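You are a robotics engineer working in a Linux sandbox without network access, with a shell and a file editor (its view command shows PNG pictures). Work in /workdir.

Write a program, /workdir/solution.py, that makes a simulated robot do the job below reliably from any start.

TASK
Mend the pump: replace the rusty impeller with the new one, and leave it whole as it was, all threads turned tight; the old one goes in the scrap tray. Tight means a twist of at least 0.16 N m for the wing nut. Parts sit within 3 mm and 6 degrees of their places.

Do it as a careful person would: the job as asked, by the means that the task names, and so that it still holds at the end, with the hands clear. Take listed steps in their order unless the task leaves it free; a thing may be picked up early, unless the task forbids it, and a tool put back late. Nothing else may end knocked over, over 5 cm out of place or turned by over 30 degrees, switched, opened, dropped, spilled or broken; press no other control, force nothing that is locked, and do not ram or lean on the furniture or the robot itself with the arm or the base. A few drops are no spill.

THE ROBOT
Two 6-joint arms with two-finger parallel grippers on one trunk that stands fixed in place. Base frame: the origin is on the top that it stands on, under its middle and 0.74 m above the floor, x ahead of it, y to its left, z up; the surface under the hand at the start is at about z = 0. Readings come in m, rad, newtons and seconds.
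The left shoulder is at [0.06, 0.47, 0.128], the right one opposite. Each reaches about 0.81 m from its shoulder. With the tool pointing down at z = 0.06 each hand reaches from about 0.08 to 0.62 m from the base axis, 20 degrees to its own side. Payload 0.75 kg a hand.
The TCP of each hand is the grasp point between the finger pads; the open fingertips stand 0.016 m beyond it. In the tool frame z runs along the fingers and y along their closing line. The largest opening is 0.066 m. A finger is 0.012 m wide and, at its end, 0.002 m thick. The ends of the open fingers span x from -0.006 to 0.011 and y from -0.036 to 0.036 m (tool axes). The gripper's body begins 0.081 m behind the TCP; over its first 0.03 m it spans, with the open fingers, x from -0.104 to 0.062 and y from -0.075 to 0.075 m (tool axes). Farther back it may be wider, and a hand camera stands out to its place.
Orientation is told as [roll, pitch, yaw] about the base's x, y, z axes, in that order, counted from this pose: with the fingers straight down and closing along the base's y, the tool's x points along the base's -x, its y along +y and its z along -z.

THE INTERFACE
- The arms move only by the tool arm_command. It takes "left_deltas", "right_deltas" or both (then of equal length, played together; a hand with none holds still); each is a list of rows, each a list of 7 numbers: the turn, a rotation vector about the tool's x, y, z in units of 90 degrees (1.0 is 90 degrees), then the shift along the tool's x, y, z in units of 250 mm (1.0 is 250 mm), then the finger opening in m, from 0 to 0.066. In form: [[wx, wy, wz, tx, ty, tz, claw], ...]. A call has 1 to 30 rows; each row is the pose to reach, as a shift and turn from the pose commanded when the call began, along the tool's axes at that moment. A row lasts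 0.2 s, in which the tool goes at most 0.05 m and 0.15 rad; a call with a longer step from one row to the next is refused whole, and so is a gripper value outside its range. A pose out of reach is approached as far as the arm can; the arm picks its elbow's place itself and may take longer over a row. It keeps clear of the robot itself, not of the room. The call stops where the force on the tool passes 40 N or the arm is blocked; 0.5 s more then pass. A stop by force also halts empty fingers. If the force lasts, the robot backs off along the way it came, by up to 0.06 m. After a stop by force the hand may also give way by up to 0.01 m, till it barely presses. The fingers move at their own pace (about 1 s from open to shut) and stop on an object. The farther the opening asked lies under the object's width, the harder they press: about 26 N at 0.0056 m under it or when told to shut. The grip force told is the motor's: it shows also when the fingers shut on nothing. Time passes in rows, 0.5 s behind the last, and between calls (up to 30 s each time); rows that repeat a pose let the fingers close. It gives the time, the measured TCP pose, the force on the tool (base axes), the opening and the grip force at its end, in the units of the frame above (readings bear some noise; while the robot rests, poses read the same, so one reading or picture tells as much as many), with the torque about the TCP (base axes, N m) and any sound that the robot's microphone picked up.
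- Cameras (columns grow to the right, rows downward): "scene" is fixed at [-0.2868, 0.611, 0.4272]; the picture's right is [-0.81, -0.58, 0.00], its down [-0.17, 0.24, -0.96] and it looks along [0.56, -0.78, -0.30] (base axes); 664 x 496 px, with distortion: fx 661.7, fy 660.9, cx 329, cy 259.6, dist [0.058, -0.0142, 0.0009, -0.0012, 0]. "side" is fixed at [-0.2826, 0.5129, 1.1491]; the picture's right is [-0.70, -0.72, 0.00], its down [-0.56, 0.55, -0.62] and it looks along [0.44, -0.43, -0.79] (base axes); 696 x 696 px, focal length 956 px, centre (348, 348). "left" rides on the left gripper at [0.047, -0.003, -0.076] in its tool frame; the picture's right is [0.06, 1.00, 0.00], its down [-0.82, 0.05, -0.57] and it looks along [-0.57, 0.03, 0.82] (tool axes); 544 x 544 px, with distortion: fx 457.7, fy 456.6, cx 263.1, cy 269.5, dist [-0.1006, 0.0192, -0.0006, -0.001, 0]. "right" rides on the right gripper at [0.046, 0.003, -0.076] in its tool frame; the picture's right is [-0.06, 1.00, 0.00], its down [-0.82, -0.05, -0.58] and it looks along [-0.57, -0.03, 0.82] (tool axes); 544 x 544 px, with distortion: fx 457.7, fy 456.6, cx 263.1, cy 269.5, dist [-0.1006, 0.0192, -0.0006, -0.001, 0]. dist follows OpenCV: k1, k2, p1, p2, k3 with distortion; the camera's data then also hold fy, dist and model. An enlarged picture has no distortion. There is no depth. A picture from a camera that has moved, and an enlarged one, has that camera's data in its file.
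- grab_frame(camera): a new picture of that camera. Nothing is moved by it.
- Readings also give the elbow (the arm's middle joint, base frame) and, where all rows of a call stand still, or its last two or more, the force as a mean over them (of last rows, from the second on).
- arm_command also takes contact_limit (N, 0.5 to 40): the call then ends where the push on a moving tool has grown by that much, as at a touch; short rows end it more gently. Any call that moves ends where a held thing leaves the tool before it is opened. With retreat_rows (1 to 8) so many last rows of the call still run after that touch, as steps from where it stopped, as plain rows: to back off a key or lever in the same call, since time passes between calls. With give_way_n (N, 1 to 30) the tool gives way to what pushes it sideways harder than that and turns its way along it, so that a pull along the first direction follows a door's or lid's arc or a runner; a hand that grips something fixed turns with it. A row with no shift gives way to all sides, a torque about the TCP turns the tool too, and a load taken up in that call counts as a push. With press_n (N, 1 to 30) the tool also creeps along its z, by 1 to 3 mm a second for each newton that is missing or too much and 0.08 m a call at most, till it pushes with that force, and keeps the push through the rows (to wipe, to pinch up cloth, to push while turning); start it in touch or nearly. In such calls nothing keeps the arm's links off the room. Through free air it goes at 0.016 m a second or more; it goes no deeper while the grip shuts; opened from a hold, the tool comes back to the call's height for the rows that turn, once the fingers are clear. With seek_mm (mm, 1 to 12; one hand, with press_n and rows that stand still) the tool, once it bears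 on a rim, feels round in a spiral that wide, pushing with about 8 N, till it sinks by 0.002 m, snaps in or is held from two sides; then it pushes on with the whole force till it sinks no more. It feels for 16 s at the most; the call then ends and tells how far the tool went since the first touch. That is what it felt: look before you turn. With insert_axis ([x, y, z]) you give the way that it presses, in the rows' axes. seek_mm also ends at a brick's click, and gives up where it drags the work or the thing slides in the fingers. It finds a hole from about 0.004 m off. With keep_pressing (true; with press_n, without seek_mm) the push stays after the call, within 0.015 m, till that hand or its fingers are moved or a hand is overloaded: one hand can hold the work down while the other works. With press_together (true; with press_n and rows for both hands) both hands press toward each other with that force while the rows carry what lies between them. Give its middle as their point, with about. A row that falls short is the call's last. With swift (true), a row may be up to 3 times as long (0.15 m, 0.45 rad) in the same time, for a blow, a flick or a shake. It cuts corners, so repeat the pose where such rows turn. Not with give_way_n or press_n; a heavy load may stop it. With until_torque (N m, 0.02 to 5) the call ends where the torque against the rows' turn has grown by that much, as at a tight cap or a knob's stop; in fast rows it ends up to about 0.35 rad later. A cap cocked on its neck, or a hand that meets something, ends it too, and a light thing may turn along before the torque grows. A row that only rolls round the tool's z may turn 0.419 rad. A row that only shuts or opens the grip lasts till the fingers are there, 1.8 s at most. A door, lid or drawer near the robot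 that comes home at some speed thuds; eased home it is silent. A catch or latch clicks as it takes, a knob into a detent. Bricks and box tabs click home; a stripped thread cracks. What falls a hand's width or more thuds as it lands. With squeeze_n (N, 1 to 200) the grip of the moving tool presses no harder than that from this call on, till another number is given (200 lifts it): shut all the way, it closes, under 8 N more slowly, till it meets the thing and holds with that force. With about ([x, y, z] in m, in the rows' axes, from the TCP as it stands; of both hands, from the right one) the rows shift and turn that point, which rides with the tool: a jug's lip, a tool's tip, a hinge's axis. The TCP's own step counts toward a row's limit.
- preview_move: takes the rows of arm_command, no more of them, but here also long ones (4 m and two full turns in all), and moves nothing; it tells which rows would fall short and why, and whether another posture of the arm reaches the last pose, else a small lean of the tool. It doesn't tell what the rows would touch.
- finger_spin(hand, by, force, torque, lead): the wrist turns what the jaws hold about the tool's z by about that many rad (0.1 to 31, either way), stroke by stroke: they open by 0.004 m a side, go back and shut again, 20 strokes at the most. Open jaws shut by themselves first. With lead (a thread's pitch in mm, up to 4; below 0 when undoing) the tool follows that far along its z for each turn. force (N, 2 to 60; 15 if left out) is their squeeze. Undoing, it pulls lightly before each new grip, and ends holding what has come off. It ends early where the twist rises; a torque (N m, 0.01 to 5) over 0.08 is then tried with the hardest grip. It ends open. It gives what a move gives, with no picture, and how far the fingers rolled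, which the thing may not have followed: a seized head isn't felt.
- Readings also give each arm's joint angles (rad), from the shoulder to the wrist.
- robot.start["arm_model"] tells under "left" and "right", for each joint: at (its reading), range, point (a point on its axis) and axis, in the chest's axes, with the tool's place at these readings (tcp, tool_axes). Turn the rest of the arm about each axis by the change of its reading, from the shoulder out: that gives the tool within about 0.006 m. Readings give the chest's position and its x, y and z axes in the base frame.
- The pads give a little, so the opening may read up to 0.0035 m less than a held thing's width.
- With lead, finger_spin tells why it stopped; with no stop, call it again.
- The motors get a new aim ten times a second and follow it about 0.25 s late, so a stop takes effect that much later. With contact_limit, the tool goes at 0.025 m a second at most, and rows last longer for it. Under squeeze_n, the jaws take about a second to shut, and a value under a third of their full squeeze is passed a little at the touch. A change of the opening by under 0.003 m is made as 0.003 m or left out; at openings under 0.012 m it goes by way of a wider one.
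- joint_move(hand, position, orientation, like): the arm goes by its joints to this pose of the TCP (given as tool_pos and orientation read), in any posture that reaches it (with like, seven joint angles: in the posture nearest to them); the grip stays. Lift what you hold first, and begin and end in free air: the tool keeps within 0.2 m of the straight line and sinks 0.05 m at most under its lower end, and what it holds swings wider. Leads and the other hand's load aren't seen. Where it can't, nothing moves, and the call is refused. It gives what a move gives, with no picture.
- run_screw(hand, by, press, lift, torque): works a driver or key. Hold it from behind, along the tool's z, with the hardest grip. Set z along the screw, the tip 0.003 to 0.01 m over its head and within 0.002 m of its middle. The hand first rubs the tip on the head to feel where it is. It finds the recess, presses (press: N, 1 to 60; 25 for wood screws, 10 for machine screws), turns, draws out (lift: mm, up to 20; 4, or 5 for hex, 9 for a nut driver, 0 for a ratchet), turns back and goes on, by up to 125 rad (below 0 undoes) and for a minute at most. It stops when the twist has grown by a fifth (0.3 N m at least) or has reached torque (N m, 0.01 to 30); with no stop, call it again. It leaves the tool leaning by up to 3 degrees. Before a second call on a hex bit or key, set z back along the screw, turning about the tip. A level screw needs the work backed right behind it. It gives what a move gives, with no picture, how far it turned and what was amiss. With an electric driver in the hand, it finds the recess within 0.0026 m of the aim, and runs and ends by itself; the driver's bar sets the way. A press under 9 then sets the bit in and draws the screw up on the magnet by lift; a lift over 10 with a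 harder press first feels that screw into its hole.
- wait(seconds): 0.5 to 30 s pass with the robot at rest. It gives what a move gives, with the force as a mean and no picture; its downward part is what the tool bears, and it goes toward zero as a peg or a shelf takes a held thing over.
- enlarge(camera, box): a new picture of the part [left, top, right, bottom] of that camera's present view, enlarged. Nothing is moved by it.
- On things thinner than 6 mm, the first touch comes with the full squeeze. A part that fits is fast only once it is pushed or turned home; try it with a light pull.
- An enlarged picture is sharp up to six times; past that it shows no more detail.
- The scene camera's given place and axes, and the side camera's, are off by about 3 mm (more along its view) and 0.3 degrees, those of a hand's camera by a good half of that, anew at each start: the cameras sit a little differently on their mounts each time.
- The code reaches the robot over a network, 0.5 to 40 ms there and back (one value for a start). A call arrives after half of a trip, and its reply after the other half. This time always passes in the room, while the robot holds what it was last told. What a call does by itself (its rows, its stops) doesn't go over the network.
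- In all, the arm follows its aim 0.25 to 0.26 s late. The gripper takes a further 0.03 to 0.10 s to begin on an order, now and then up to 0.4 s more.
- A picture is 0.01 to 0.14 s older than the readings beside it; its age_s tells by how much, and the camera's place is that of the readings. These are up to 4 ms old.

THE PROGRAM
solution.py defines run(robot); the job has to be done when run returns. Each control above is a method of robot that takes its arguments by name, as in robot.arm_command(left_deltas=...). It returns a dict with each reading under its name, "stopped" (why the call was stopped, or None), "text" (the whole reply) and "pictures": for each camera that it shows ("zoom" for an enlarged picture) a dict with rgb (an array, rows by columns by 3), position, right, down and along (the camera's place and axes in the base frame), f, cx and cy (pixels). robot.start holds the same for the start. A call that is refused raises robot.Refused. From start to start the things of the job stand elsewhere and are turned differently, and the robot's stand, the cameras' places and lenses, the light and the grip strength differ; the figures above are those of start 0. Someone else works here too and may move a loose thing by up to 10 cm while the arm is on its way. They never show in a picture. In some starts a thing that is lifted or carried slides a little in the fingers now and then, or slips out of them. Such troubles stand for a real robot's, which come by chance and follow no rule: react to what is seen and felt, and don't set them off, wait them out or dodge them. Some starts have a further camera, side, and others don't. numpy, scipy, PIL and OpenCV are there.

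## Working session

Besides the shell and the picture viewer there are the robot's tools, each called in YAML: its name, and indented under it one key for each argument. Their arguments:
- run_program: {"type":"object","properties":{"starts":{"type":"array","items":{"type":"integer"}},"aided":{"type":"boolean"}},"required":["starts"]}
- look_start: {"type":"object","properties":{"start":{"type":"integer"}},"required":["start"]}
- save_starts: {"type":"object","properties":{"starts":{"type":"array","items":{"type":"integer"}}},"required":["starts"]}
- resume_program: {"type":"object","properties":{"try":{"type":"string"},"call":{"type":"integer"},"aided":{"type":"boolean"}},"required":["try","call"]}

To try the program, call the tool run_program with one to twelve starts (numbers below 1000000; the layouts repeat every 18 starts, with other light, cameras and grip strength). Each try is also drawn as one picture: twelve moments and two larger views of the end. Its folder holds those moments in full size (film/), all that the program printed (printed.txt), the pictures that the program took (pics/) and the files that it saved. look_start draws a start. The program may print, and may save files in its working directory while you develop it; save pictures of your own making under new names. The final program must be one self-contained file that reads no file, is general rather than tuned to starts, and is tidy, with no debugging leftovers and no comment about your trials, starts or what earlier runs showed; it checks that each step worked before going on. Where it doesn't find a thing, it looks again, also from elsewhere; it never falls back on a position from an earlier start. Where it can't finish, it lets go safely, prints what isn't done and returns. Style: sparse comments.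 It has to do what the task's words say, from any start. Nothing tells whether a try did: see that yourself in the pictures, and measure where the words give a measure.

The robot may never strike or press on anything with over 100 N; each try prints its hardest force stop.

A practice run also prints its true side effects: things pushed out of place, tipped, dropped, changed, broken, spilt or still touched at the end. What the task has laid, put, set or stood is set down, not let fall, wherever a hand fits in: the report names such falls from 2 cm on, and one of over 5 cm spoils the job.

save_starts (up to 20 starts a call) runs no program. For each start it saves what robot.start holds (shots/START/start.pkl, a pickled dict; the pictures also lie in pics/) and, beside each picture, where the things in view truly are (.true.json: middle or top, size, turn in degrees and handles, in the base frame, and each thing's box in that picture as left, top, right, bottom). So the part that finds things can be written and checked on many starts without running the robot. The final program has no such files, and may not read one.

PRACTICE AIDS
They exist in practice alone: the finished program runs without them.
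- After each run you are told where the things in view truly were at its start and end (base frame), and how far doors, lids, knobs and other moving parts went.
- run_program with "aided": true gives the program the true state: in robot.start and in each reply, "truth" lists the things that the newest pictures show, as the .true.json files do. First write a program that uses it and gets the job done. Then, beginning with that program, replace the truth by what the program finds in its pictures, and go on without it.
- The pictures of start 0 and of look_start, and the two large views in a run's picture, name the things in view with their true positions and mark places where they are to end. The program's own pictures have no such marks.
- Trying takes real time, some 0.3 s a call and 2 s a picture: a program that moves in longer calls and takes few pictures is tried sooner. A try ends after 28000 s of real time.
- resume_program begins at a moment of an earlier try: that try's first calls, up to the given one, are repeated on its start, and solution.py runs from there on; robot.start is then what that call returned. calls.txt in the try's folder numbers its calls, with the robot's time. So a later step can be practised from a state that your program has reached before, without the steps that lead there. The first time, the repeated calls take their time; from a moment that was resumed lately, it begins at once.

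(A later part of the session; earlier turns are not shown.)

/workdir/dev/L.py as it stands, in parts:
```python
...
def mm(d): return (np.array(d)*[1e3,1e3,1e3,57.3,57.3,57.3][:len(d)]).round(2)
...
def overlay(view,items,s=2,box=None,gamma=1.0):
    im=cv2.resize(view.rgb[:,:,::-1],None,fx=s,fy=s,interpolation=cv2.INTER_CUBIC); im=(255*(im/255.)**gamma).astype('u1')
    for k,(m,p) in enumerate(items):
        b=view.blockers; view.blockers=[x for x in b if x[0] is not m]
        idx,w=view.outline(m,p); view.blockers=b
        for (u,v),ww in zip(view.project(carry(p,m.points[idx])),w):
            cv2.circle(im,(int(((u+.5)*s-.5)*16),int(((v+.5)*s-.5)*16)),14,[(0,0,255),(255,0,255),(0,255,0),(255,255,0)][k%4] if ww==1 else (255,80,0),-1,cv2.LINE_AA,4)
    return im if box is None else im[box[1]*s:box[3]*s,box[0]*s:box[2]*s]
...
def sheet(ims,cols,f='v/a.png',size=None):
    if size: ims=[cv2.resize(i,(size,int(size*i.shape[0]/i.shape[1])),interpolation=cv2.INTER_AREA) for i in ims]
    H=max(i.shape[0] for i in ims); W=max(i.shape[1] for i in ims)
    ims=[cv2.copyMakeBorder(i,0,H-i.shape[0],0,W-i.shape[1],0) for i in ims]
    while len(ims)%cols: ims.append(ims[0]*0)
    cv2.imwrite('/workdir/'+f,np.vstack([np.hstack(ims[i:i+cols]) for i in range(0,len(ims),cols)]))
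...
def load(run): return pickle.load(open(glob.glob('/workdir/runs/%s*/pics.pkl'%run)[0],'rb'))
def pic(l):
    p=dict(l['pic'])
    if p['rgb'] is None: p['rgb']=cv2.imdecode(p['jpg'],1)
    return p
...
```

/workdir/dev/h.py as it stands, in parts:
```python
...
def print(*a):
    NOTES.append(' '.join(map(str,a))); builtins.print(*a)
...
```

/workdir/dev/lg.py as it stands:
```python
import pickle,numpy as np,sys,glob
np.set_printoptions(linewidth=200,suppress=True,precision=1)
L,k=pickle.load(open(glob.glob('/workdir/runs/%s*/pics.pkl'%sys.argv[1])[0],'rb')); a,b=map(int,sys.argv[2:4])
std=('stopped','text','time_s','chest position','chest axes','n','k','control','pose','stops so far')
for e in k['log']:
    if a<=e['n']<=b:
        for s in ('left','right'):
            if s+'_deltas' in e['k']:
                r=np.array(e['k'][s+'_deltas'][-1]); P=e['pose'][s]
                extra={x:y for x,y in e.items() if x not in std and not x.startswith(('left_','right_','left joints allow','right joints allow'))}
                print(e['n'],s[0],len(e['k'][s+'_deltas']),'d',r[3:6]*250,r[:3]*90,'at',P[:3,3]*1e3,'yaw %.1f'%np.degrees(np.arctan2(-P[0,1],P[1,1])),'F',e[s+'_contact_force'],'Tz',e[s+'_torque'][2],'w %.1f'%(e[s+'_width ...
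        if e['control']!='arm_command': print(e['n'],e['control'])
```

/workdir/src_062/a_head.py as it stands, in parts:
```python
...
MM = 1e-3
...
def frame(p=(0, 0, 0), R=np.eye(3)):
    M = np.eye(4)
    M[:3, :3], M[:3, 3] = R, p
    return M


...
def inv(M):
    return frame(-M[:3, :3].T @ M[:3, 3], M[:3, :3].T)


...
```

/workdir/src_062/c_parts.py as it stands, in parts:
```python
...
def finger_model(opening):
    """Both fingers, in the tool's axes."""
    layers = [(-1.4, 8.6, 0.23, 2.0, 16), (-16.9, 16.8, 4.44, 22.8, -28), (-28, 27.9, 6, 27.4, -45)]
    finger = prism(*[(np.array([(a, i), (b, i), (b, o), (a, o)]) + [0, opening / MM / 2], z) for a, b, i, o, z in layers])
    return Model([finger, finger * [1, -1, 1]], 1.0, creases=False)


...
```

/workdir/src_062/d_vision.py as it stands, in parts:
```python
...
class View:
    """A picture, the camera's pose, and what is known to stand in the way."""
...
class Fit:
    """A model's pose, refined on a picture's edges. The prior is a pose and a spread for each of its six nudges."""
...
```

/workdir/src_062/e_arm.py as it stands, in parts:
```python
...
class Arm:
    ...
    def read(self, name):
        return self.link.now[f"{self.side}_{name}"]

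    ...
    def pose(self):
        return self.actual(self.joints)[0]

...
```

```bash
cd /workdir && cp dev/sol_062.py solution.py; cut -c1-190 runs/067_start313/notes.txt; python3 dev/lg.py 067 140 200 | cut -c1-220
```

```text
[5] calibrate left score 0.42 share 0.72 [-1.8 -7.4  2.9 -2.2 -0.6  3.4]
[5] fingers 0.6361 [-0.3  1.8 -1.2]
[7] calibrate left score 0.44 share 1.00 [-0.4  0.5 -0.5 -0.3  0.4  0. ]
[7] fingers 0.6412 [ 0.  -0.  -0.1]
[9] calibrate left score 0.47 share 0.59 [-0.3  0.1 -0.1  0.4  0.  -0.1]
[9] fingers 0.6622 [-0.   0.2  0. ]
[11] calibrate left score 0.45 share 0.64 [ 0.3  0.1  0.1  0.1 -0.2  0.1]
[11] fingers 0.6529 [-0.   0.1  0. ]
[13] calibrate left score 0.43 share 0.96 [ 0.   0.4  0.1 -0.  -0.1  0. ]
[13] fingers 0.6817 [-0.   0.1 -0. ]
[17] calibrate right score 0.43 share 0.82 [-6.  -3.4  6.1  1.4  2.2 -1. ]
[17] fingers 0.5025 [ 1.7 -0.5 -9.7]
[19] calibrate right score 0.44 share 1.00 [ 1.1  4.2 -0.1  0.5  0.3  0.2]
[19] fingers 0.5100 [-0.4  0.  -2.6]
[21] calibrate right score 0.47 share 0.63 [-2.6 -0.8  0.4  0.  -0.1  0.1]
[21] fingers 0.5438 [ 0.4  0.5 -1.4]
[23] calibrate right score 0.44 share 0.66 [-0.2 -1.   0.1 -0.1  0.3  0.1]
[23] fingers 0.5349 [ 0.7  1.2 -0.1]
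[25] calibrate right score 0.41 share 0.93 [ 0.1  3.1 -1.6 -0.4  0.3  0.1]
[25] fingers 0.4065 [ 0.5  1.  -0.1]
[27] calibrate right score 0.43 share 1.00 [1.3 0.6 0.8 0.3 0.3 0. ]
[27] fingers 0.4749 [0.9 1.3 0.1]
[27] offset [2200. -100.   -0.] -0.0619
[27] ==== s0, t=51
[29] inspect new impeller score 0.35 share 1.00 [ 4.3 -6.3 -3.7 -0.  -0.  13.2] | true [ 2.1  0.8 -3.7 -0.  -0.   1.2] tilt 0
[29] ==== s1, t=60
[32] inspect scrap tray score 0.24 share 0.98 [  1.5  10.9   0.8  -0.   -0.  -54.5] | true [-6.8 -5.   0.8 -0.  -0.   0.5] tilt 0
[32] inspect scrap tray score 0.44 share 0.98 [  8.5   4.    0.9   0.   -0.  -54.5] | true [ 0.3  0.1  0.9 -0.  -0.   0.5] tilt 0
[32] ==== s2, t=66
[34] seat left wing nut score 0.37 share 1.00 [-0.2  0.2  0.6 -0.1 -0.5 -0.1] | true [-0.1  0.2  0.7 -0.1 -0.5 -0.2] tilt 0
[44] shut left wing nut 0.0154
[52] shut left wing nut 0.0154
[58] shut left wing nut 0.0154
[64] shut left wing nut 0.0154
[69] shut left wing nut 0.0154
[77] shut left wing nut 0.0154
[84] shut left wing nut 0.0154
[90] shut left wing nut 0.0154
[95] shut left wing nut 0.0154
[101] shut left wing nut 0.0154
[103] pull 0.0002
[110] shut left wing nut 0.0154
[112] pull 0.0005
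[117] shut left wing nut 0.0154
[119] pull 0.0001
[124] shut left wing nut 0.0154
[126] pull 0.0071
[126] turns 6.1203
[128] grip left wing nut score 0.49 share 0.96 [-0.7 -0.5  0.5  0.3  0.2  0.9] | true [ 0.4 -0.1  0.2 -1.  -0.7  0. ] tilt 1
[130] grip left wing nut score 0.50 share 0.96 [-0.   0.  -0.4 -0.   0.1  0. ] | true [-0.1  1.2  1.1 -0.1  0.1 -0.1] tilt 0
[132] set down left wing nut [ 1.1 -1.4  0.6 -0.1 -0.1  0.2]
[135] ==== s3, t=203
[138] seat right wing nut score 0.37 share 1.00 [-0.1 -0.1 -0.   0.6  0.3  0.2] | true [-0.1 -0.1  0.1  0.6  0.3  0.1] tilt 0
[150] shut right wing nut 0.0156
[158] shut right wing nut 0.0154
[166] shut right wing nut 0.0156
[174] STOP stopped in row 1 (right hand): the force on the tool passed its limit 
[175] shut right wing nut 0.0266
While trying to take off the right wing nut: the fingers missed the right wing nut
[176] ==== t176, t=252
[181] seat right wing nut score 0.43 share 1.00 [  0.2  -0.3   1.4   0.3   0.5 -56.8] | true [ 0.1 -0.3 -0.5 -0.4  0.7  0.1] tilt 0
[187] shut right wing nut 0.0275
While trying to take off the right wing nut: the fingers missed the right wing nut
[188] ==== t188, t=269
[193] seat right wing nut score 0.43 share 1.00 [  0.3  -0.    1.4   0.2   0.4 -57.1] | true [ 0.3 -0.  -0.5  0.4 -0.5 -0.1] tilt 0
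[204] shut right wing nut 0.0273
While trying to take off the right wing nut: the fingers missed the right wing nut
[205] ==== t205, t=291
[210] seat right wing nut score 0.43 share 1.00 [  0.3  -0.1   1.7   0.3   0.5 -56.9] | true [ 0.2 -0.1 -0.2 -0.4  0.8  0. ] tilt 0
[221] shut right wing nut 0.0277
While trying to take off the right wing nut: the fingers missed the right wing nut
[222] ==== t222, t=312
[227] seat right wing nut score 0.43 share 1.00 [  0.1  -0.1   1.3   0.2   0.3 -57. ] | true [ 0.  -0.1 -0.6  0.3 -0.6 -0.1] tilt 0
[234] shut right wing nut 0.0268
While trying to take off the right wing nut: the fingers missed the right wing nut
[235] ==== t235, t=331
[240] seat right wing nut score 0.43 share 1.00 [  0.1  -0.1   1.5   0.2   0.4 -57. ] | true [ 0.1 -0.1 -0.4  0.4 -0.5  0. ] tilt 0
[249] shut right wing nut 0.0262
While trying to take off the right wing nut: the fingers missed the right wing nut
[250] ==== t250, t=350
[255] seat right wing nut score 0.43 share 1.00 [  0.3  -0.1   1.5   0.2   0.4 -57. ] | true [ 0.2 -0.1 -0.4  0.4 -0.6 -0.1] tilt 0
[265] shut right wing nut 0.0273
While trying to take off the right wing nut: the fingers missed the right wing nut
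[266] ==== t266, t=371
[271] seat right wing nut score 0.44 share 1.00 [  0.1  -0.    1.3   0.2   0.3 -57.1] | true [ 0.  -0.  -0.6  0.2 -0.5 -0.1] tilt 0
[277] shut right wing nut 0.0275
While trying to take off the right wing nut: the fingers missed the right wing nut
FAILED take off the right wing nut
140 r 6 d [-22.9  -2.   22. ] [ 0.2  0.  17.2] at [261.9 -10.3 153.1] yaw 0.3 F [0.0, 1.9, 2.1] Tz 0.09 w 48.0 
141 r 1 d [-3.  -0.6  3.3] [0.5 0.1 0.2] at [263.4 -11.1 151. ] yaw -0.0 F [-2.3, -2.2, 0.1] Tz -0.02 w 48.0 
142 r 1 d [5.1 2.  1.6] [ 0.2  0.2 -0.5] at [261.4 -10.8 147.9] yaw 0.3 F [-1.8, -4.8, -1.0] Tz 0.0 w 48.0 
143 r 4 d [-5.8 -3.2 28.9] [-0.1 -0.1  0.8] at [262.8 -10.6 127.5] yaw 0.1 F [-0.3, 0.2, 12.2] Tz 0.0 w 47.3 
144 r 1 d [4.2 1.7 0.2] [ 0.1 -0.1 -0.7] at [262.7 -10.6 127.5] yaw 0.1 F [-1.1, -3.1, 11.4] Tz -0.01 w 47.3 
145 r 1 d [-2.2 -1.6  5.2] [0.4 0.3 0.4] at [262.7 -10.5 127.4] yaw 0.2 F [-0.5, -0.7, 15.0] Tz 0.06 w 47.3 
146 r 1 d [ 0.6 -1.6  2.8] [ 0.7  0.3 -0.1] at [262.7 -10.8 127.4] yaw 0.2 F [-2.0, -4.8, 11.5] Tz 0.02 w 47.7 
147 r 1 d [-1.4  3.6 -4.6] [-0.8 -0.4 -0. ] at [262.7 -10.5 127.5] yaw 0.2 F [-3.2, -7.3, 10.8] Tz 0.02 w 47.3 
148 r 1 d [ 0.7 -1.7  2.4] [0.4 0.2 0. ] at [262.7 -10.6 127.4] yaw 0.1 F [-1.6, -4.8, 14.0] Tz 0.02 w 47.3 
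149 r 1 d [ 0.6 -1.5  0.9] [0.4 0.1 0.1] at [262.7 -10.5 127.5] yaw 0.2 F [-1.0, -0.6, 15.4] Tz 0.0 w 47.5 
150 r 1 d [0. 0. 0.] [0. 0. 0.] at [263.7  -9.7 128.1] yaw 0.1 F [0.8, 2.3, 14.0] Tz -0.03 w 15.6 
151 r 6 d [0. 0. 0.] [  -0.    -0.  -134.9] at [258.3  -7.5 127.9] yaw 134.6 F [-1.9, -0.2, 12.8] Tz -0.07 w 15.6 
152 r 2 d [ -7.7  -1.9 -22.5] [ 2.7 -1.5  0.3] at [258.4  -7.6 128.1] yaw 134.9 F [0.9, 0.8, -0.9] Tz 0.09 w 15.4 
153 r 1 d [0. 0. 0.] [0. 0. 0.] at [258.4  -7.6 128.1] yaw 134.7 F [1.8, 3.3, -0.4] Tz 0.08 w 47.5 
154 r 8 d [0. 0. 0.] [  0.   0. 180.] at [259.   -6.7 128.3] yaw -44.9 F [2.5, 3.5, -0.1] Tz 0.09 w 47.5 
155 r 1 d [-9.9 -1.  14.7] [ 1.9 -1.2  0.3] at [259.   -6.2 127.3] yaw -45.1 F [1.9, 7.7, 8.9] Tz 0.04 w 47.7 
156 r 1 d [-4.2 -0.9  4.6] [ 0.9 -0.5  0.6] at [259.1  -7.3 127.3] yaw -45.0 F [-1.4, 5.6, 10.4] Tz 0.04 w 48.0 
157 r 1 d [-2.6 -0.7  3.3] [ 0.7 -0.   0.3] at [259.   -7.4 127.3] yaw -45.1 F [-2.8, 2.1, 11.2] Tz 0.17 w 48.2 
158 r 1 d [0. 0. 0.] [0. 0. 0.] at [262.2 -10.9 127.7] yaw -45.7 F [-2.0, 3.0, 11.4] Tz 0.04 w 15.4 
159 r 8 d [0. 0. 0.] [ -0.   -0.  179.3] at [259.6  -8.4 128.1] yaw 134.4 F [-2.1, 3.9, 11.5] Tz -0.08 w 15.4 
160 r 2 d [-14.7  -1.8 -23.3] [ 3.1 -2.3 -0.3] at [259.7  -8.6 128.3] yaw 134.6 F [-1.1, -3.5, -4.7] Tz 0.03 w 15.4 
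161 r 1 d [0. 0. 0.] [0. 0. 0.] at [259.5  -9.1 128.5] yaw 134.6 F [-1.6, -3.5, -0.8] Tz 0.02 w 48.4 
162 r 8 d [0. 0. 0.] [  0.   0. 180.] at [259.2  -8.3 129. ] yaw -44.8 F [-0.3, -0.2, -1.8] Tz 0.07 w 48.4 
163 r 1 d [-5.5 -1.5 14.6] [ 1.2 -1.7  0.4] at [260.9  -9.2 127.8] yaw -45.3 F [0.3, 0.1, 6.8] Tz 0.08 w 48.2 
164 r 1 d [-3.8 -0.2  4.6] [ 0.7 -0.4 -0.1] at [261.   -9.2 127.7] yaw -45.3 F [-0.3, 1.7, 11.8] Tz 0.06 w 48.0 
165 r 1 d [-1.7 -0.4  3. ] [ 0.4 -0.3  0.1] at [260.9  -9.2 127.6] yaw -45.2 F [-2.2, 0.7, 14.4] Tz -0.01 w 48.2 
166 r 1 d [0. 0. 0.] [0. 0. 0.] at [262.2 -11.3 127.9] yaw -45.3 F [-1.5, -0.6, 14.7] Tz 0.08 w 15.6 
167 r 8 d [0. 0. 0.] [  0.   -0.  179.7] at [258.9  -7.8 128.2] yaw 134.2 F [-2.7, 1.3, 11.9] Tz -0.1 w 15.6 
168 r 2 d [-11.3  -1.2 -22.5] [ 2.7 -1.8  0.1] at [259.   -7.9 128.4] yaw 134.4 F [-1.0, -4.2, -5.1] Tz 0.11 w 15.6 
169 r 1 d [0. 0. 0.] [0. 0. 0.] at [258.7  -8.7 128.6] yaw 134.4 F [-2.1, -3.1, -1.8] Tz 0.0 w 47.7 
170 r 8 d [0. 0. 0.] [  0.   0. 180.] at [259.5  -8.5 129.1] yaw -45.1 F [-1.7, -2.4, -1.9] Tz 0.05 w 47.7 
171 r 1 d [-8.2 -0.4 13.9] [ 1.6 -0.9  0.7] at [260.3  -8.7 127.7] yaw -45.7 F [-0.1, 2.9, 10.2] Tz 0.04 w 47.3 
172 r 1 d [-2.8 -0.8  4.1] [ 0.7 -0.5 -0.2] at [260.3  -8.9 127.7] yaw -45.7 F [-0.4, 3.9, 11.2] Tz -0.05 w 47.3 
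173 r 1 d [-2.2 -0.2  3.3] [ 0.4 -0.4  0.1] at [260.1  -9.  127.7] yaw -45.7 F [-3.9, -1.3, 9.5] Tz -0.07 w 48.0 
174 r 1 d [0. 0. 0.] [0. 0. 0.] at [261.9 -10.3 128.1] yaw -45.8 F [1.5, 1.3, 0.8] Tz -0.02 w 26.6 {'stopped in row 1 (right hand)': 'the force on the tool passed its limit at 40 N (the readings are from after the stop);
175 joint_move
176 r 1 d [0. 0. 0.] [0. 0. 0.] at [262.4 -11.2 128.4] yaw -45.8 F [0.5, 0.0, -0.5] Tz 0.01 w 47.7 
177 r 5 d [  1.8   0.4 -48.2] [-0.7  0.2 -0.4] at [262.7 -11.5 168.8] yaw -45.8 F [0.1, 0.6, -2.7] Tz 0.05 w 47.7 
178 joint_move
179 r 1 d [0. 0. 0.] [0. 0. 0.] at [262.3 -11.6 169.7] yaw -45.8 F [-0.9, -3.2, -2.3] Tz -0.02 w 65.8 
180 r 12 d [ 11.4 -20.5  -1.1] [  0.9   0.3 -62.9] at [241.3 -16.9 170.8] yaw 17.1 F [1.4, 1.5, -0.8] Tz -0.04 w 65.8 
182 r 1 d [0. 0. 0.] [0. 0. 0.] at [241.2 -17.  170.9] yaw 17.1 F [1.9, 3.0, 0.3] Tz -0.01 w 47.7 
183 r 18 d [-23.6  -1.   19.7] [   0.1   -0.2 -105.8] at [262.5 -12.3 153.2] yaw 122.6 F [-2.9, -3.6, -1.7] Tz -0.07 w 47.7 
184 r 1 d [-2.3  0.6  5.3] [-0.4  0.2 -0.6] at [261.3  -9.8 152.2] yaw 123.1 F [-1.4, -3.8, 0.0] Tz -0.06 w 47.7 
185 r 1 d [ 5.  -0.9  3.2] [-0.6  0.2  0.4] at [262.6 -10.7 149.2] yaw 123.2 F [-1.1, -1.9, -0.3] Tz -0.03 w 47.7 
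186 r 4 d [-0.5  0.4 27.6] [0.2 0.  0.4] at [262.4 -11.1 122.4] yaw 123.2 F [1.0, 1.2, 1.5] Tz 0.09 w 47.7 
187 r 1 d [0. 0. 0.] [0. 0. 0.] at [262.2 -12.5 120.5] yaw 123.2 F [-1.8, -3.4, 0.6] Tz 0.03 w 27.5 
188 r 1 d [0. 0. 0.] [0. 0. 0.] at [261.9 -13.  120.5] yaw 123.2 F [-2.2, -5.0, -0.9] Tz 0.0 w 47.5 
189 r 5 d [ -1.7   1.2 -54.3] [ 1.1 -0.6 -0.6] at [262.2 -13.2 161. ] yaw 123.1 F [-0.3, 0.4, -2.1] Tz 0.08 w 47.5 
190 joint_move
191 r 1 d [0. 0. 0.] [0. 0. 0.] at [262.  -13.7 162.2] yaw 123.2 F [-1.7, -4.6, -2.5] Tz 0.0 w 65.6 
192 r 18 d [-8.7 21.  -8.7] [ -0.1  -0.4 106. ] at [241.2 -17.1 170.8] yaw 17.4 F [2.3, 5.8, 1.6] Tz 0.07 w 65.6 
194 r 1 d [0. 0. 0.] [0. 0. 0.] at [240.3 -17.2 170.9] yaw 17.5 F [0.1, 0.7, -0.8] Tz 0.07 w 47.5 
195 r 18 d [-23.6  -1.   19.7] [   0.1   -0.2 -105.6] at [262.  -10.  153.4] yaw 122.4 F [-0.6, -0.7, -0.1] Tz -0.04 w 47.5 
196 r 1 d [0.5 1.  7.7] [-0.8  0.4 -0.3] at [262.1 -10.3 152.8] yaw 123.0 F [0.1, 0.9, 2.7] Tz -0.06 w 47.5 
197 r 4 d [ 3.8 -2.3 28.2] [0.1 0.1 0.9] at [263.3 -10.9 124.3] yaw 122.9 F [1.2, 0.7, 1.2] Tz 0.0 w 47.5 
198 r 1 d [-4.3  2.2 -1.9] [ 0.1  0.  -0.7] at [262.3 -12.1 122.6] yaw 123.1 F [-1.3, -5.3, 0.2] Tz -0.01 w 47.5 
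199 r 1 d [ 0.2 -2.8 -1.2] [ 0.2 -0.4  0.3] at [261.7 -11.1 123.1] yaw 122.9 F [-2.5, -7.8, -0.7] Tz -0.02 w 47.5 
200 r 1 d [0.5 0.7 2.5] [-0.1  0.2  0.1] at [262.3  -9.3 123. ] yaw 122.9 F [0.1, 0.2, 1.9] Tz -0.03 w 47.5 
```

```bash
cd /workdir && cat src/d_vision.py; grep -n "def finger_model" -A22 src/c_parts.py; cat dev/L.py; grep -h "fingers 0" runs/06[12]_*/notes.txt | awk '{print $3}' | sort -n | awk '{a[NR]=$1} END{print NR,a[1],a[2],a[3],a[int(NR*.05)],a[int(NR*.25)],a[int(NR/2)],a[NR]}'
```

```text
# ---------------------------------------------------------------- pictures

WOOD = np.array([0.15, -0.22, 5.0])
TABLE = np.stack(np.meshgrid(np.arange(0, 0.6, 0.006), np.arange(-0.5, 0.5, 0.006), [0.0]), -1).reshape(-1, 3)


class View:
    """A picture, the camera's pose, and what is known to stand in the way."""

    def __init__(self, picture, pose=None):
        self.rgb = np.ascontiguousarray(picture["rgb"], np.uint8)
        axes = np.array([picture["right"], picture["down"], picture["along"]]).T
        self.pose = frame(picture["position"], Rotation.from_matrix(axes).as_matrix()) if pose is None else pose
        self.focal = np.array([picture["f"], picture.get("fy", picture["f"])])
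        self.centre = np.array([picture["cx"], picture["cy"]])
        self.dist = np.array(picture.get("dist", np.zeros(5)), float)
        self.size = np.array(self.rgb.shape[1::-1])
        self.blockers = []
        self.lab = cv2.cvtColor(cv2.GaussianBlur(self.rgb.astype(np.float32) / 255, (0, 0), 0.8), cv2.COLOR_RGB2Lab)
        tones = np.dstack([20 * np.sqrt(self.lab[..., 0] + 4), 2 * cv2.GaussianBlur(self.lab[..., 1:], (0, 0), 0.8)])
        gx, gy = (cv2.Sobel(tones, cv2.CV_32F, *d, scale=1 / 8) for d in ((1, 0), (0, 1)))
        self.tensor = np.dstack([(gx * gx).sum(2), (gx * gy).sum(2), (gy * gy).sum(2)])
        self.maps, self.masks = {}, None

    def project(self, points):
        X = (points - self.pose[:3, 3]) @ self.pose[:3, :3]
        depth = np.maximum(X[..., 2], 1e-3)
        x, y = np.clip(X[..., 0] / depth, -1.2, 1.2), np.clip(X[..., 1] / depth, -1.2, 1.2)
        k1, k2, p1, p2, k3 = self.dist
        r2 = x * x + y * y
        s = 1 + r2 * (k1 + r2 * (k2 + r2 * k3))
        return np.stack([x * s + 2 * p1 * x * y + p2 * (r2 + 2 * x * x),
                         y * s + 2 * p2 * x * y + p1 * (r2 + 2 * y * y)], -1) * self.focal + self.centre

    def inside(self, uv, margin=3):
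        return np.all((uv > margin) & (uv < self.size - 1 - margin), -1)

    def scale(self, point):
        """Pixels per metre at this point."""
        return self.focal[0] / max((point - self.pose[:3, 3]) @ self.pose[:3, 2], 0.02)

    def colour(self, name):
        """Mask of one kind of surface, judged against the wood of the table."""
        if self.masks is None:
            r, g, b = np.log(cv2.GaussianBlur(self.rgb.astype(np.float32), (0, 0), 1) + 8).transpose(2, 0, 1)
            tint = np.dstack([r - g, b - g, g])
            wood = tint[(np.abs(tint - WOOD) < (0.15, 0.14, 0.8)).all(2)]
            yellow = wood[:, 0] - wood[:, 1]
            wood = np.median(wood[yellow > np.percentile(yellow, 90) - 0.2], 0) if len(wood) > 5000 else WOOD
            u, w, light = (tint - wood).transpose(2, 0, 1)
            self.masks = {"green": (u < -0.2) & (u + w < -0.12), "red": (u > 0.42) & (w > 0), "brass": (w < -0.22) & (u > -0.05),
                          "rust": (np.abs(u - 0.24) < 0.14) & (u + w > 0.13) & (light < -0.2),
                          "grey": (w - u > 0.2) & (np.abs(u + w) < 0.18) & (light > -0.75),
                          "paper": (w - u > 0.13) & (np.abs(u + w) < 0.18) & (light > -0.4),
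                          "wood": (np.abs(u - 0.01) < 0.09) & (np.abs(w + 0.02) < 0.13) & (light > -0.9)}
        return self.masks[name]

    def beside(self, things):
        """Mask of the pixels that none of these things covers."""
        covered = np.zeros(self.rgb.shape[:2], np.uint8)
        for model, pose in things:
            corners = carry(pose, model.triangles)
            for triangle in self.project(corners[carry(inv(self.pose), corners)[..., 2].min(1) > 0.02]):
                cv2.fillConvexPoly(covered, np.round(triangle).astype(np.int32), 1)
        return cv2.dilate(covered, np.ones((13, 13), np.uint8)) == 0

    def shows(self, mask, points):
        uv = self.project(points.astype(np.float32))
        column, row = np.moveaxis(np.clip(uv + 0.5, 0, self.size - 1).astype(int), -1, 0)
        return mask[row, column] & self.inside(uv, 0)

    def hidden(self, points, things, slack=0.7 * MM):
        eye = self.pose[:3, 3]
        rays = (points - eye).astype(np.float32)
        limit = 1 + slack / np.linalg.norm(rays, axis=1, keepdims=True)
        out = np.zeros(len(points), bool)
        for model, pose in things:
            corners = carry(pose, model.triangles) - eye
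            sides = np.cross(np.roll(corners, 1, 1), np.roll(corners, 2, 1))
            volume = np.sum(sides[:, 0] * corners[:, 0], 1)
            keep = np.abs(volume) > 1e-13
            sides = (sides[keep] / volume[keep, None, None]).astype(np.float32)
            for i in range(0, len(rays), 128):
                a, b, c = (rays[i:i + 128] @ sides[:, j].T for j in range(3))
                out[i:i + 128] |= np.any((np.minimum(np.minimum(a, b), c) >= 0) & (a + b + c > limit[i:i + 128]), 1)
        return out

    def outline(self, model, pose, whole=False):
        """Indices of the model's edge points that show, and a weight for each."""
        points = carry(pose, model.points)
        normals = model.normals @ pose[:3, :3].T
        facing = np.einsum("nkj,nj->nk", normals, self.pose[:3, 3] - points) > 0
        contour = facing[:, 0] != facing[:, 1]
        shown = contour | (model.sharp & facing[:, 0])
        if not whole:
            shown &= self.inside(self.project(points))
        index = np.flatnonzero(shown)
        raised = points[index] + 0.15 * MM * unit(normals[index].sum(1))
        index = index[~self.hidden(raised, [(model, pose)] + ([] if whole else self.blockers))]
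        return index, np.where(contour[index], 1.0, 0.6)

    def edge_lines(self, model, pose, index):
        points = carry(pose, model.points[index])
        uv = self.project(points)
        along = unit(self.project(points + 0.2 * MM * model.tangents[index] @ pose[:3, :3].T) - uv)
        return points, uv, along[:, ::-1] * [1, -1]

    @staticmethod
    def edginess(tensor, nx, ny):
        across = np.maximum(tensor[..., 0] * nx * nx + 2 * tensor[..., 1] * nx * ny + tensor[..., 2] * ny * ny, 0)
        return np.sqrt(across), (across / (tensor[..., 0] + tensor[..., 2] + 0.3)) ** 3

    @staticmethod
    def direction(normal):
        return np.round(np.arctan2(normal[:, 1], normal[:, 0]) * 12 / np.pi).astype(int) % 12

    def edge_maps(self, reach):
        """For each of twelve directions: how much more edge lies within reach pixels than is usual there."""
        if reach not in self.maps:
            maps = []
            for a in np.arange(12) * np.pi / 12:
                strength, aligned = self.edginess(self.tensor, np.float32(np.cos(a)), np.float32(np.sin(a)))
                near = cv2.dilate(aligned * strength / (strength + 5), np.ones((2 * reach - 1,) * 2, np.uint8))
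                near = cv2.GaussianBlur(near, (0, 0), 0.6 * reach)
                maps.append(near - 0.5 * cv2.blur(near, (10 * reach + 1,) * 2))
            self.maps[reach] = np.array(maps)
        return self.maps[reach]

    def nearest_edges(self, uv, normal, reach):
        """Offset along each normal to the likeliest edge, and that edge's quality."""
        steps = np.arange(-np.ceil(reach) - 1, np.ceil(reach) + 1.1, 0.5)
        grid = (uv[:, None] + steps[:, None] * normal[:, None]).astype(np.float32)
        tensor = cv2.remap(self.tensor, grid[..., 0], grid[..., 1], cv2.INTER_LINEAR)
        strength, aligned = self.edginess(tensor, normal[:, :1], normal[:, 1:])
        before, at, after = strength[:, :-2], strength[:, 1:-1], strength[:, 2:]
        quality = aligned[:, 1:-1] * at / (at + 4) * (at >= before) * (at > after)
        offset = steps[1:-1] + 0.25 * (after - before) / np.maximum(2 * at - before - after, 1e-6)
        best = np.argmax(quality * np.exp(-(steps[1:-1] / reach) ** 2), 1)
        rows = np.arange(len(uv))
        quality = quality[rows, best]
        return np.where(quality > 0, offset[rows, best], 0), quality


class Fit:
    """A model's pose, refined on a picture's edges. The prior is a pose and a spread for each of its six nudges."""

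    def __init__(self, view, model, pose, prior, spread, reaches=(6, 4, 3, 2, 1.5, 1.5)):
        self.pose, self.information = pose, np.zeros((6, 6))
        self.score = self.share = self.evidence = 0.0
        stiffness = np.diag(1 / np.asarray(spread, float) ** 2)
        for i, reach in enumerate(reaches):
            if i % 3 == 0:
                index, weight = view.outline(model, self.pose)
                if len(index) < 20:
                    return
            points, uv, normal = view.edge_lines(model, self.pose, index)
            offset, quality = view.nearest_edges(uv, normal, reach)
            pull = np.stack([np.sum((view.project(points + 1e-5 * e) - uv) * normal, 1) for e in np.eye(3)], 1) / 1e-5
            J = np.c_[pull, np.cross(points - self.pose[:3, 3], pull)]
            back = gap(prior, self.pose)
            step = np.zeros(6)
            for _ in range(4):
                w = weight * quality / (1 + ((offset - J @ step) / (0.5 * reach)) ** 2) ** 2 / 4
                self.information = J.T @ (J * w[:, None])
                step = np.linalg.solve(self.information + stiffness, J.T @ (w * offset) + stiffness @ back)
            self.pose = nudge(self.pose, step)
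        miss = offset - J @ step
        self.score = np.sum(weight * quality * np.exp(-(miss / 1.2) ** 2)) / weight.sum()
        self.share = len(index) / max(len(view.outline(model, self.pose, whole=True)[0]), 1)
        self.evidence = (self.score - 0.1) * len(index)


def locate(view, model, prior, reach, spread, turn=0.0, tries=5):
    """Best fit within reach (x, y, z) and turn of the prior pose."""
    scale = view.scale(prior[:3, 3])
    pixels = int(np.clip(round(scale * max(reach) / 9), 2, 6))
    step = 1.6 * pixels / scale
    axes = [np.linspace(-r, r, 2 * int(round(r / (step * s))) + 1) if r > step * s / 2 else [0.0]
            for r, s in zip(reach, (1, 1, 2))]
    shifts = np.stack(np.meshgrid(*axes), -1).reshape(-1, 3)
    radius = np.percentile(np.linalg.norm(model.points[:, :2], axis=1), 80)
    turn = min(turn, model.period / 2)
    count = int(round(turn * radius / step))
    maps = view.edge_maps(pixels)
    found = []
    for angle in np.arange(-count, count + 1) * turn / (count + 0.5):
        pose = frame(prior[:3, 3], prior[:3, :3] @ rot([0, 0, angle]))
        index, weight = view.outline(model, pose)
        if len(index) < 20:
            continue
        index, weight = index[::len(index) // 200 + 1], weight[::len(index) // 200 + 1]
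        points, _, normal = view.edge_lines(model, pose, index)
        uv = np.clip(np.round(view.project((points + shifts[:, None]).astype(np.float32))), 0, view.size - 1).astype(int)
        score = maps[view.direction(normal), uv[..., 1], uv[..., 0]] @ weight / weight.sum()
        found += [(score[i], frame(pose[:3, 3] + shifts[i], pose[:3, :3])) for i in np.argsort(-score)[:20]]
    starts = [prior]
    for _, pose in sorted(found, key=lambda f: -f[0]):
        if len(starts) <= tries and all(np.linalg.norm(gap(pose, s) * [1, 1, 0.5, 0, 0, radius]) > 1.5 * step for s in starts):
            starts.append(pose)
    fits = [Fit(view, model, s, prior, spread, (2 * pixels, 1.4 * pixels, pixels + 1, 3, 2, 1.5)) for s in starts]
    best = max(fits, key=lambda f: f.score)
    return Fit(view, model, best.pose, prior, spread, (3, 2, 1.5, 1.5))


def locate_anyhow(view, model, centre, reach, tries=24):
    """Fits of a thing that may lie any way up, within reach of the line of sight to centre and about as far away."""
    eye, scale = view.pose[:3, 3], view.scale(centre)
    ray, radius = unit(centre - eye), np.percentile(np.linalg.norm(model.points - model.middle, axis=1), 80)
    pixels = int(np.clip(round(scale * radius / 14), 2, 8))
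    steps = np.arange(-reach * scale, reach * scale, 1.5 * pixels).astype(int)
    shifts = np.stack(np.meshgrid(steps, steps), -1).reshape(-1, 2)
    maps, found = view.edge_maps(pixels) * view.beside([b for b in view.blockers if b[0] is model]), []
    for tilt in np.arange(0, 181, 12) * DEG:
        for spin in np.arange(0, model.period, 12 * DEG / (np.sin(tilt) + 0.01)):
            R = swing([0, 0, 1], -ray) @ rot([tilt, 0, 0]) @ rot([0, 0, spin])
            index, weight = view.outline(model, frame(centre, R) @ frame(-model.middle), whole=True)
            worth = weight.sum() ** 0.3
            index, weight = index[::len(index) // 120 + 1], weight[::len(index) // 120 + 1]
            for roll in np.arange(40) * 9 * DEG:
                pose = frame(centre, rot(roll * ray) @ R) @ frame(-model.middle)
                _, uv, normal = view.edge_lines(model, pose, index)
                cells = (view.direction(normal) * view.size[1] + np.round(uv[:, 1])) * view.size[0] + np.round(uv[:, 0])
                score = maps.take(cells.astype(int) + shifts @ [[1], [view.size[0]]], mode="clip") @ weight / weight.sum()
                found.append((worth * score.max(), pose, shifts[np.argmax(score)]))
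    starts = []
    for _, pose, shift in sorted(found, key=lambda f: -f[0])[:600]:
        sight = unit(view.pose[:3, :3] @ [*(view.project(centre) + shift - view.centre) / view.focal, 1])
        pose = frame(eye, swing(ray, sight)) @ frame(-eye) @ pose
        if len(starts) < tries and all(np.linalg.norm(gap(pose, s) / ([radius] * 3 + [1] * 3)) > 0.3 for s in starts):
            starts.append(pose)
    return [Fit(view, model, s, s, [.02] * 3 + [.3] * 3, np.array([2.5, 2, 1.5, 1.2, 1, 0.7, 0, 0, 0]) * pixels + 1.5) for s in starts]


def likely_places(views, colour, body, around, places=TABLE, count=3, wood=0.5):
    """Where on the table the points of body show this colour and the points around it do not: (score, place), best first."""
    score = np.zeros(len(places))
    for view in views:
        free = view.beside(view.blockers)
        for points, name, weight in ((body, colour, 1), (around, colour, -1), (body, "wood", -wood)):
            score += weight * view.shows(view.colour(name) & free, places[:, None] + points).mean(1)
    found = []
    for _ in range(count):
        best = np.argmax(score)
        if score[best] > 0.12:
            found.append((score[best], places[best]))
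        score[np.linalg.norm(places - places[best], axis=1) < 0.03 + np.abs(body[:, :2]).max()] = 0
    return found


57:def finger_model(opening):
58-    """Both fingers, in the tool's axes."""
59-    layers = [(-1.4, 8.6, 0.23, 2.0, 16), (-16.9, 16.8, 4.44, 22.8, -28), (-28, 27.9, 6, 27.4, -45)]
60-    finger = prism(*[(np.array([(a, i), (b, i), (b, o), (a, o)]) + [0, opening / MM / 2], z) for a, b, i, o, z in layers])
61-    return Model([finger, finger * [1, -1, 1]], 1.0, creases=False)
62-
63-
64-STUD = 58 * MM
65-MIDDLE = 100 * MM
66-CLOSED_PUMP = Model([s - [0, 0, 100] for s in pump_solids() + [s + [0, 0, 92] for s in cover_solids()[:2]]
67-                     + [s + [0, y, 102] for s in nut_solids() for y in (58, -58)]], 2.0)
68-COVERED_PUMP = Model([s - [0, 0, 100] for s in pump_solids() + [s + [0, 0, 92] for s in cover_solids()[:4]]], 2.0)
69-OPEN_PUMP = Model([s - [0, 0, 100] for s in pump_solids()], 2.0)
70-COVER = Model(cover_solids(), 1.5, np.pi)
71-IMPELLER = Model(impeller_solids(), 1.0, 60 * DEG, 0.21)
72-TRAY = Model(tray_solids(), 3.0, np.pi)
73-NUT = Model(nut_solids(), 0.6, np.pi)
74-TRUNK = Model([lathe([(0, 0), (58, 0), (58, 130), (0, 130)], n=16)], 20.0)
75-LEAFLET = Model([prism(*[(rounded(1.5, 210, 0.5, (6.5 + 0.57 * z, 0)), z) for z in (0, 263)])], 6.0)
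76-
77-
78-def pinches(point, line, width, angles):
79-    """Where two fingers can take a part, at these turns about its axis: the middle, the closing line and the width."""
import pickle,glob,time,json,sys,os
for _f in sorted(glob.glob('/workdir/src/[a-h]_*.py'))+['/workdir/dev/geo.py']: exec(open(_f).read())
np.set_printoptions(linewidth=200,suppress=True,precision=3)
def mm(d): return (np.array(d)*[1e3,1e3,1e3,57.3,57.3,57.3][:len(d)]).round(2)
def tool(r,h): return frame(r[h+'_tool_pos'],Rotation.from_euler('xyz',r[h+'_orientation']).as_matrix()@DOWN)
def overlay(view,items,s=2,box=None,gamma=1.0):
    im=cv2.resize(view.rgb[:,:,::-1],None,fx=s,fy=s,interpolation=cv2.INTER_CUBIC); im=(255*(im/255.)**gamma).astype('u1')
    for k,(m,p) in enumerate(items):
        b=view.blockers; view.blockers=[x for x in b if x[0] is not m]
        idx,w=view.outline(m,p); view.blockers=b
        for (u,v),ww in zip(view.project(carry(p,m.points[idx])),w):
            cv2.circle(im,(int(((u+.5)*s-.5)*16),int(((v+.5)*s-.5)*16)),14,[(0,0,255),(255,0,255),(0,255,0),(255,255,0)][k%4] if ww==1 else (255,80,0),-1,cv2.LINE_AA,4)
    return im if box is None else im[box[1]*s:box[3]*s,box[0]*s:box[2]*s]
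def around(view,P,half):
    u,v=view.project(np.array(P)); h=half*view.scale(np.array(P)); return [int(max(u-h,0)),int(max(v-h,0)),int(max(u+h,2*h)),int(max(v+h,2*h))]
def sheet(ims,cols,f='v/a.png',size=None):
    if size: ims=[cv2.resize(i,(size,int(size*i.shape[0]/i.shape[1])),interpolation=cv2.INTER_AREA) for i in ims]
    H=max(i.shape[0] for i in ims); W=max(i.shape[1] for i in ims)
    ims=[cv2.copyMakeBorder(i,0,H-i.shape[0],0,W-i.shape[1],0) for i in ims]
    while len(ims)%cols: ims.append(ims[0]*0)
    cv2.imwrite('/workdir/'+f,np.vstack([np.hstack(ims[i:i+cols]) for i in range(0,len(ims),cols)]))
def things(t): return t['things'] if isinstance(t,dict) else t
def load(run): return pickle.load(open(glob.glob('/workdir/runs/%s*/pics.pkl'%run)[0],'rb'))
def pic(l):
    p=dict(l['pic'])
    if p['rgb'] is None: p['rgb']=cv2.imdecode(p['jpg'],1)
    return p
def viewof(l):
    if 'cam' not in l: return View(pic(l))
    v=View(pic(l),l['cam']); v.blockers=[(finger_model(l['w']),l['tool'])]; return v
def rectify(v,M,half,res=0.0001,grid=0.005,gamma=0.7):
    us=np.arange(-half,half,res); uu,vv=np.meshgrid(us,-us); uv=v.project(carry(M,np.stack([uu,vv,0*uu],-1))).astype('f4')
    im=cv2.remap(v.rgb[:,:,::-1].copy(),uv[...,0],uv[...,1],cv2.INTER_CUBIC); im=(255*(im/255.)**gamma).astype('u1')
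    n=int(half/grid)
    for a in range(-n,n+1):
        for b in range(-n,n+1): cv2.drawMarker(im,(int(round((a*grid+half)/res)),int(round((half-b*grid)/res))),(0,0,255) if a and b else (255,0,0),cv2.MARKER_CROSS,5)
    return im
def note(*a): pass
import io
def jobof(k,name):
    class FL: pass
    class U(pickle.Unpickler):
        def persistent_load(s,i): return FL() if i=='link' else globals()[i]
        def find_class(s,m,n): return globals()[n] if n in('Arm','Part') else super().find_class(m,n)
    job=Job.__new__(Job); job.__dict__.update(U(io.BytesIO(k['states'][name][1])).load()[0])
    for p in job.parts:
        for a,v in Part(p.name,p.model,p.colour,p.height).__dict__.items(): p.__dict__.setdefault(a,v)
    return job
KEYS={'wing nut':(NUT,'grey',.0111),'pump cover':(COVER,'grey',.017),'new impeller':(IMPELLER,'brass',.014),'rusty impeller':(IMPELLER,'rust',.014),'scrap tray':(TRAY,'red',.014)}
def truths(l,k):
    return [(x['name'],upright(np.array(x['centre'])+k['off']-[0,0,KEYS[x['name']][2]],(x['yaw']+(0 if 'tray' in x['name'] else 90))*DEG)) for x in l['truth'] if x['name'] in KEYS and 'centre' in x]
def jobat(k,name,n):
    job=jobof(k,name); e=[e for e in k['log'] if e['n']<=n][-1]
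    for o in [job]+job.arms: o.link.now=e
    return job
190 0.4395 0.5033 0.5172 0.5242 0.5802 0.6144 0.6970
```

```bash
cd /workdir && for d in runs/0[3-6]*; do [ -f $d/notes.txt ] && awk -v d=$d '/calibrate (left|right)/{s=$3} /fingers 0/{ if(!(s in seen)){seen[s]=1; printf "%s %s %s", d, s, $0; } else printf " %.2f",$3; if(0)print} /offset/{print ""} ' $d/notes.txt | sed 's/runs\//\n/g' | grep -v '^$'; done | awk '{print}' | sed 's/\[[0-9]*\] fingers//' > v/fingers.txt; wc -l v/fingers.txt; sort -k3 -n v/fingers.txt | head -40; ls runs/*/pics.pkl | wc -l
```

```text
75 v/fingers.txt
055_start110 left  0.3301 [-0.2  0.8  2.5] 0.63 0.60 0.62 0.67
061_start215 left  0.4395 [ 2.  -0.9 -5.2] 0.66 0.56 0.60 0.64
056_start120 right  0.4723 [ 1.2 -1.4  1.5] 0.47 0.50 0.48 0.53
052_start66 right  0.4770 [-1.5 -0.1  0.2] 0.47 0.51 0.50 0.54
052_start53 right  0.4895 [-1.4 -0.4  1.7] 0.53 0.51 0.54 0.55
067_start313 right  0.5025 [ 1.7 -0.5 -9.7] 0.51 0.54 0.53 0.41 0.47
056_start109 right  0.5285 [-0.3  1.1 -2.1] 0.55 0.56 0.54 0.57
061_start240 right  0.5414 [-0.2  1.3  0.6] 0.53 0.52 0.52 0.55
056_start127 right  0.5435 [ 1.3 -1.2  0.3] 0.51 0.56 0.54 0.57
061_start200 left  0.5510 [ 1.8  1.3 -1. ] 0.52 0.52 0.56 0.57
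062_start5 left  0.5512 [-2.2 -1.3  3.4] 0.61 0.57 0.57 0.62
062_start127 right  0.5524 [ 1.2 -1.2 -0.1] 0.50 0.55 0.54 0.58
052_start71 right  0.5527 [ 2.3  0.4 -2.8] 0.57 0.57 0.61 0.60
061_start224 right  0.5564 [-1.5 -0.3  0.8] 0.56 0.60 0.56 0.61
061_start254 right  0.5697 [-1.4 -1.1  2.8] 0.54 0.52 0.54 0.57
061_start271 left  0.5702 [-1.  -0.7  0.1] 0.61 0.55 0.61 0.63
061_start240 left  0.5712 [-1.8 -1.1  1.4] 0.56 0.52 0.52 0.60
052_start60 right  0.5748 [ 0.7 -1.4 -1.3] 0.57 0.60 0.56 0.63
061_start271 right  0.5820 [-2.1  0.8  5.2] 0.57 0.59 0.57 0.61
061_start276 right  0.5908 [ 0.9 -2.1  2.1] 0.60 0.60 0.59 0.62
062_start3 right  0.5937 [-1.5 -0.7  1. ] 0.64 0.65 0.61 0.63
061_start204 left  0.5954 [-1.3  0.2  2.8] 0.56 0.53 0.55 0.57
056_start140 right  0.5961 [-2.  -1.5  3.9] 0.59 0.62 0.60 0.60
061_start247 left  0.5962 [ 0.7  0.5 -1.4] 0.60 0.63 0.61 0.68
061_start233 right  0.5982 [-0.9  2.5  0.6] 0.58 0.58 0.62 0.63
052_start59 left  0.6012 [ 0.6 -0.9  0.9] 0.61 0.61 0.61 0.62
062_start245 left  0.6015 [ 1.4 -0.9  0.5] 0.64 0.63 0.63 0.65
061_start204 right  0.6022 [ 0.8  0.4 -2.3] 0.62 0.61 0.59 0.65
061_start114 right  0.6060 [-1.5  2.2  0.5] 0.63 0.61 0.58 0.64
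052_start66 left  0.6106 [ 2.4 -1.  -0.9] 0.63 0.60 0.67 0.68
052_start71 left  0.6115 [0.4 0.5 1.6] 0.63 0.57 0.59 0.61
061_start215 right  0.6126 [-0.3  0.9  0.8] 0.58 0.60 0.62 0.65
062_start16 left  0.6139 [ 0.1  0.1 -1.4] 0.66 0.62 0.60 0.64
056_start109 left  0.6178 [ 1.2 -1.7 -2.2] 0.60 0.57 0.61 0.63
052_start38 left  0.6188 [-1.5  0.3  2.3] 0.60 0.58 0.61 0.62
052_start44 left  0.6199 [-0.1  0.5 -3.5] 0.67 0.61 0.54 0.67
062_start127 left  0.6203 [-3.7  1.   3.2] 0.63 0.57 0.61 0.64
061_start233 left  0.6206 [ 1.7 -0.3 -0.8] 0.66 0.58 0.60 0.65
062_start114 right  0.6216 [-1.5  2.2  0.5] 0.63 0.61 0.57 0.63
056_start122 right  0.6228 [ 1.4 -0.2 -0.7] 0.60 0.64 0.63 0.63
147
```

```bash
cd /workdir && cat > dev/t33.py <<'P'
exec(open('dev/L.py').read())
L,k=load('067_start313')
for side in ('right','left'):
    ls=[l for l in L if l['h']==side and 'cam' in l][:6]
    rel0=inv(ls[0]['tool'])@ls[0]['cam']; print(side,'nominal',mm(rel0[:3,3]))
    ims=[]
    for l in ls:
        v=View(pic(l),rel0); f=finger_model(l['w']); out=[]
        for z in np.arange(-16,13,2)*MM:
            fit=Fit(v,f,frame(z*Z),np.eye(4),[0.004]*3+[1e-4]*3,(12,9,6,4,3,2,1.5,1.5)); out.append((round(fit.score,2),tuple(mm(fit.pose[:3,3]).round(0))))
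        print(l['n'],l['w'],sorted(set(out),reverse=True)[:6])
        best=max(out); ims.append(overlay(v,[(f,frame(np.array(best[1])*MM))],s=1,gamma=0.5))
    sheet(ims,3,'v/%s.png'%side)
P
python3 dev/t33.py | sed 's/np.float64//g'
```

```text
right nominal [ 46.69   2.24 -76.3 ]
17 0.066 [((0.55), ((1.0), (-0.0), (-12.0))), ((0.5), ((2.0), (-1.0), (-10.0))), ((0.36), ((3.0), (-1.0), (-4.0))), ((0.15), ((1.0), (1.0), (1.0))), ((0.14), ((1.0), (1.0), (2.0))), ((0.12), ((2.0), (0.0), (2.0)))]
19 0.066 [((0.51), ((1.0), (-0.0), (-12.0))), ((0.47), ((2.0), (-1.0), (-10.0))), ((0.22), ((-1.0), (2.0), (1.0))), ((0.22), ((-1.0), (2.0), (0.0))), ((0.12), ((1.0), (1.0), (6.0))), ((0.12), ((1.0), (1.0), (5.0)))]
21 0.066 [((0.55), ((1.0), (-0.0), (-12.0))), ((0.5), ((2.0), (-0.0), (-10.0))), ((0.5), ((2.0), (-1.0), (-10.0))), ((0.24), ((-0.0), (1.0), (-2.0))), ((0.23), ((-1.0), (2.0), (-0.0))), ((0.12), ((2.0), (1.0), (3.0)))]
23 0.066 [((0.55), ((1.0), (-0.0), (-12.0))), ((0.5), ((2.0), (-1.0), (-10.0))), ((0.22), ((-1.0), (2.0), (2.0))), ((0.15), ((1.0), (1.0), (3.0))), ((0.14), ((0.0), (1.0), (4.0))), ((0.13), ((2.0), (1.0), (6.0)))]
25 0.066 [((0.41), ((1.0), (-1.0), (-12.0))), ((0.38), ((2.0), (-1.0), (-10.0))), ((0.37), ((2.0), (-1.0), (-10.0))), ((0.17), ((-0.0), (1.0), (-1.0))), ((0.16), ((-4.0), (-2.0), (11.0))), ((0.16), ((-4.0), (-2.0), (10.0)))]
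27 0.066 [((0.49), ((1.0), (-0.0), (-12.0))), ((0.47), ((2.0), (-1.0), (-10.0))), ((0.28), ((-0.0), (1.0), (-2.0))), ((0.16), ((0.0), (1.0), (3.0))), ((0.15), ((0.0), (1.0), (3.0))), ((0.14), ((1.0), (1.0), (8.0)))]
left nominal [ 46.76  -2.66 -76.41]
5 0.066 [((0.64), ((-0.0), (2.0), (-1.0))), ((0.45), ((3.0), (-1.0), (-10.0))), ((0.36), ((3.0), (-1.0), (-8.0))), ((0.32), ((5.0), (-1.0), (-0.0))), ((0.31), ((1.0), (2.0), (8.0)))]
7 0.066 [((0.63), ((-0.0), (2.0), (-1.0))), ((0.48), ((3.0), (-1.0), (-13.0))), ((0.46), ((3.0), (-1.0), (-12.0))), ((0.43), ((3.0), (-1.0), (-12.0))), ((0.41), ((-1.0), (2.0), (-4.0))), ((0.29), ((1.0), (2.0), (6.0)))]
9 0.066 [((0.63), ((-0.0), (2.0), (-1.0))), ((0.62), ((-0.0), (2.0), (-1.0))), ((0.41), ((-1.0), (2.0), (-5.0))), ((0.41), ((-1.0), (2.0), (-6.0))), ((0.39), ((3.0), (-1.0), (-12.0))), ((0.32), ((1.0), (2.0), (5.0)))]
11 0.066 [((0.62), ((-0.0), (2.0), (-1.0))), ((0.4), ((-1.0), (2.0), (-4.0))), ((0.37), ((3.0), (-1.0), (-8.0))), ((0.31), ((1.0), (2.0), (4.0))), ((0.3), ((1.0), (2.0), (4.0))), ((0.27), ((4.0), (-1.0), (-2.0)))]
13 0.066 [((0.64), ((-0.0), (2.0), (-1.0))), ((0.5), ((3.0), (-1.0), (-13.0))), ((0.48), ((3.0), (-1.0), (-13.0))), ((0.41), ((-1.0), (2.0), (-4.0))), ((0.39), ((5.0), (-1.0), (-1.0))), ((0.32), ((-3.0), (0.0), (5.0)))]
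32 0.066 [((0.61), ((-0.0), (2.0), (-1.0))), ((0.41), ((-1.0), (2.0), (-5.0))), ((0.29), ((-1.0), (1.0), (2.0))), ((0.26), ((-2.0), (3.0), (-4.0))), ((0.25), ((4.0), (-1.0), (-2.0))), ((0.25), ((4.0), (-1.0), (-3.0)))]
```

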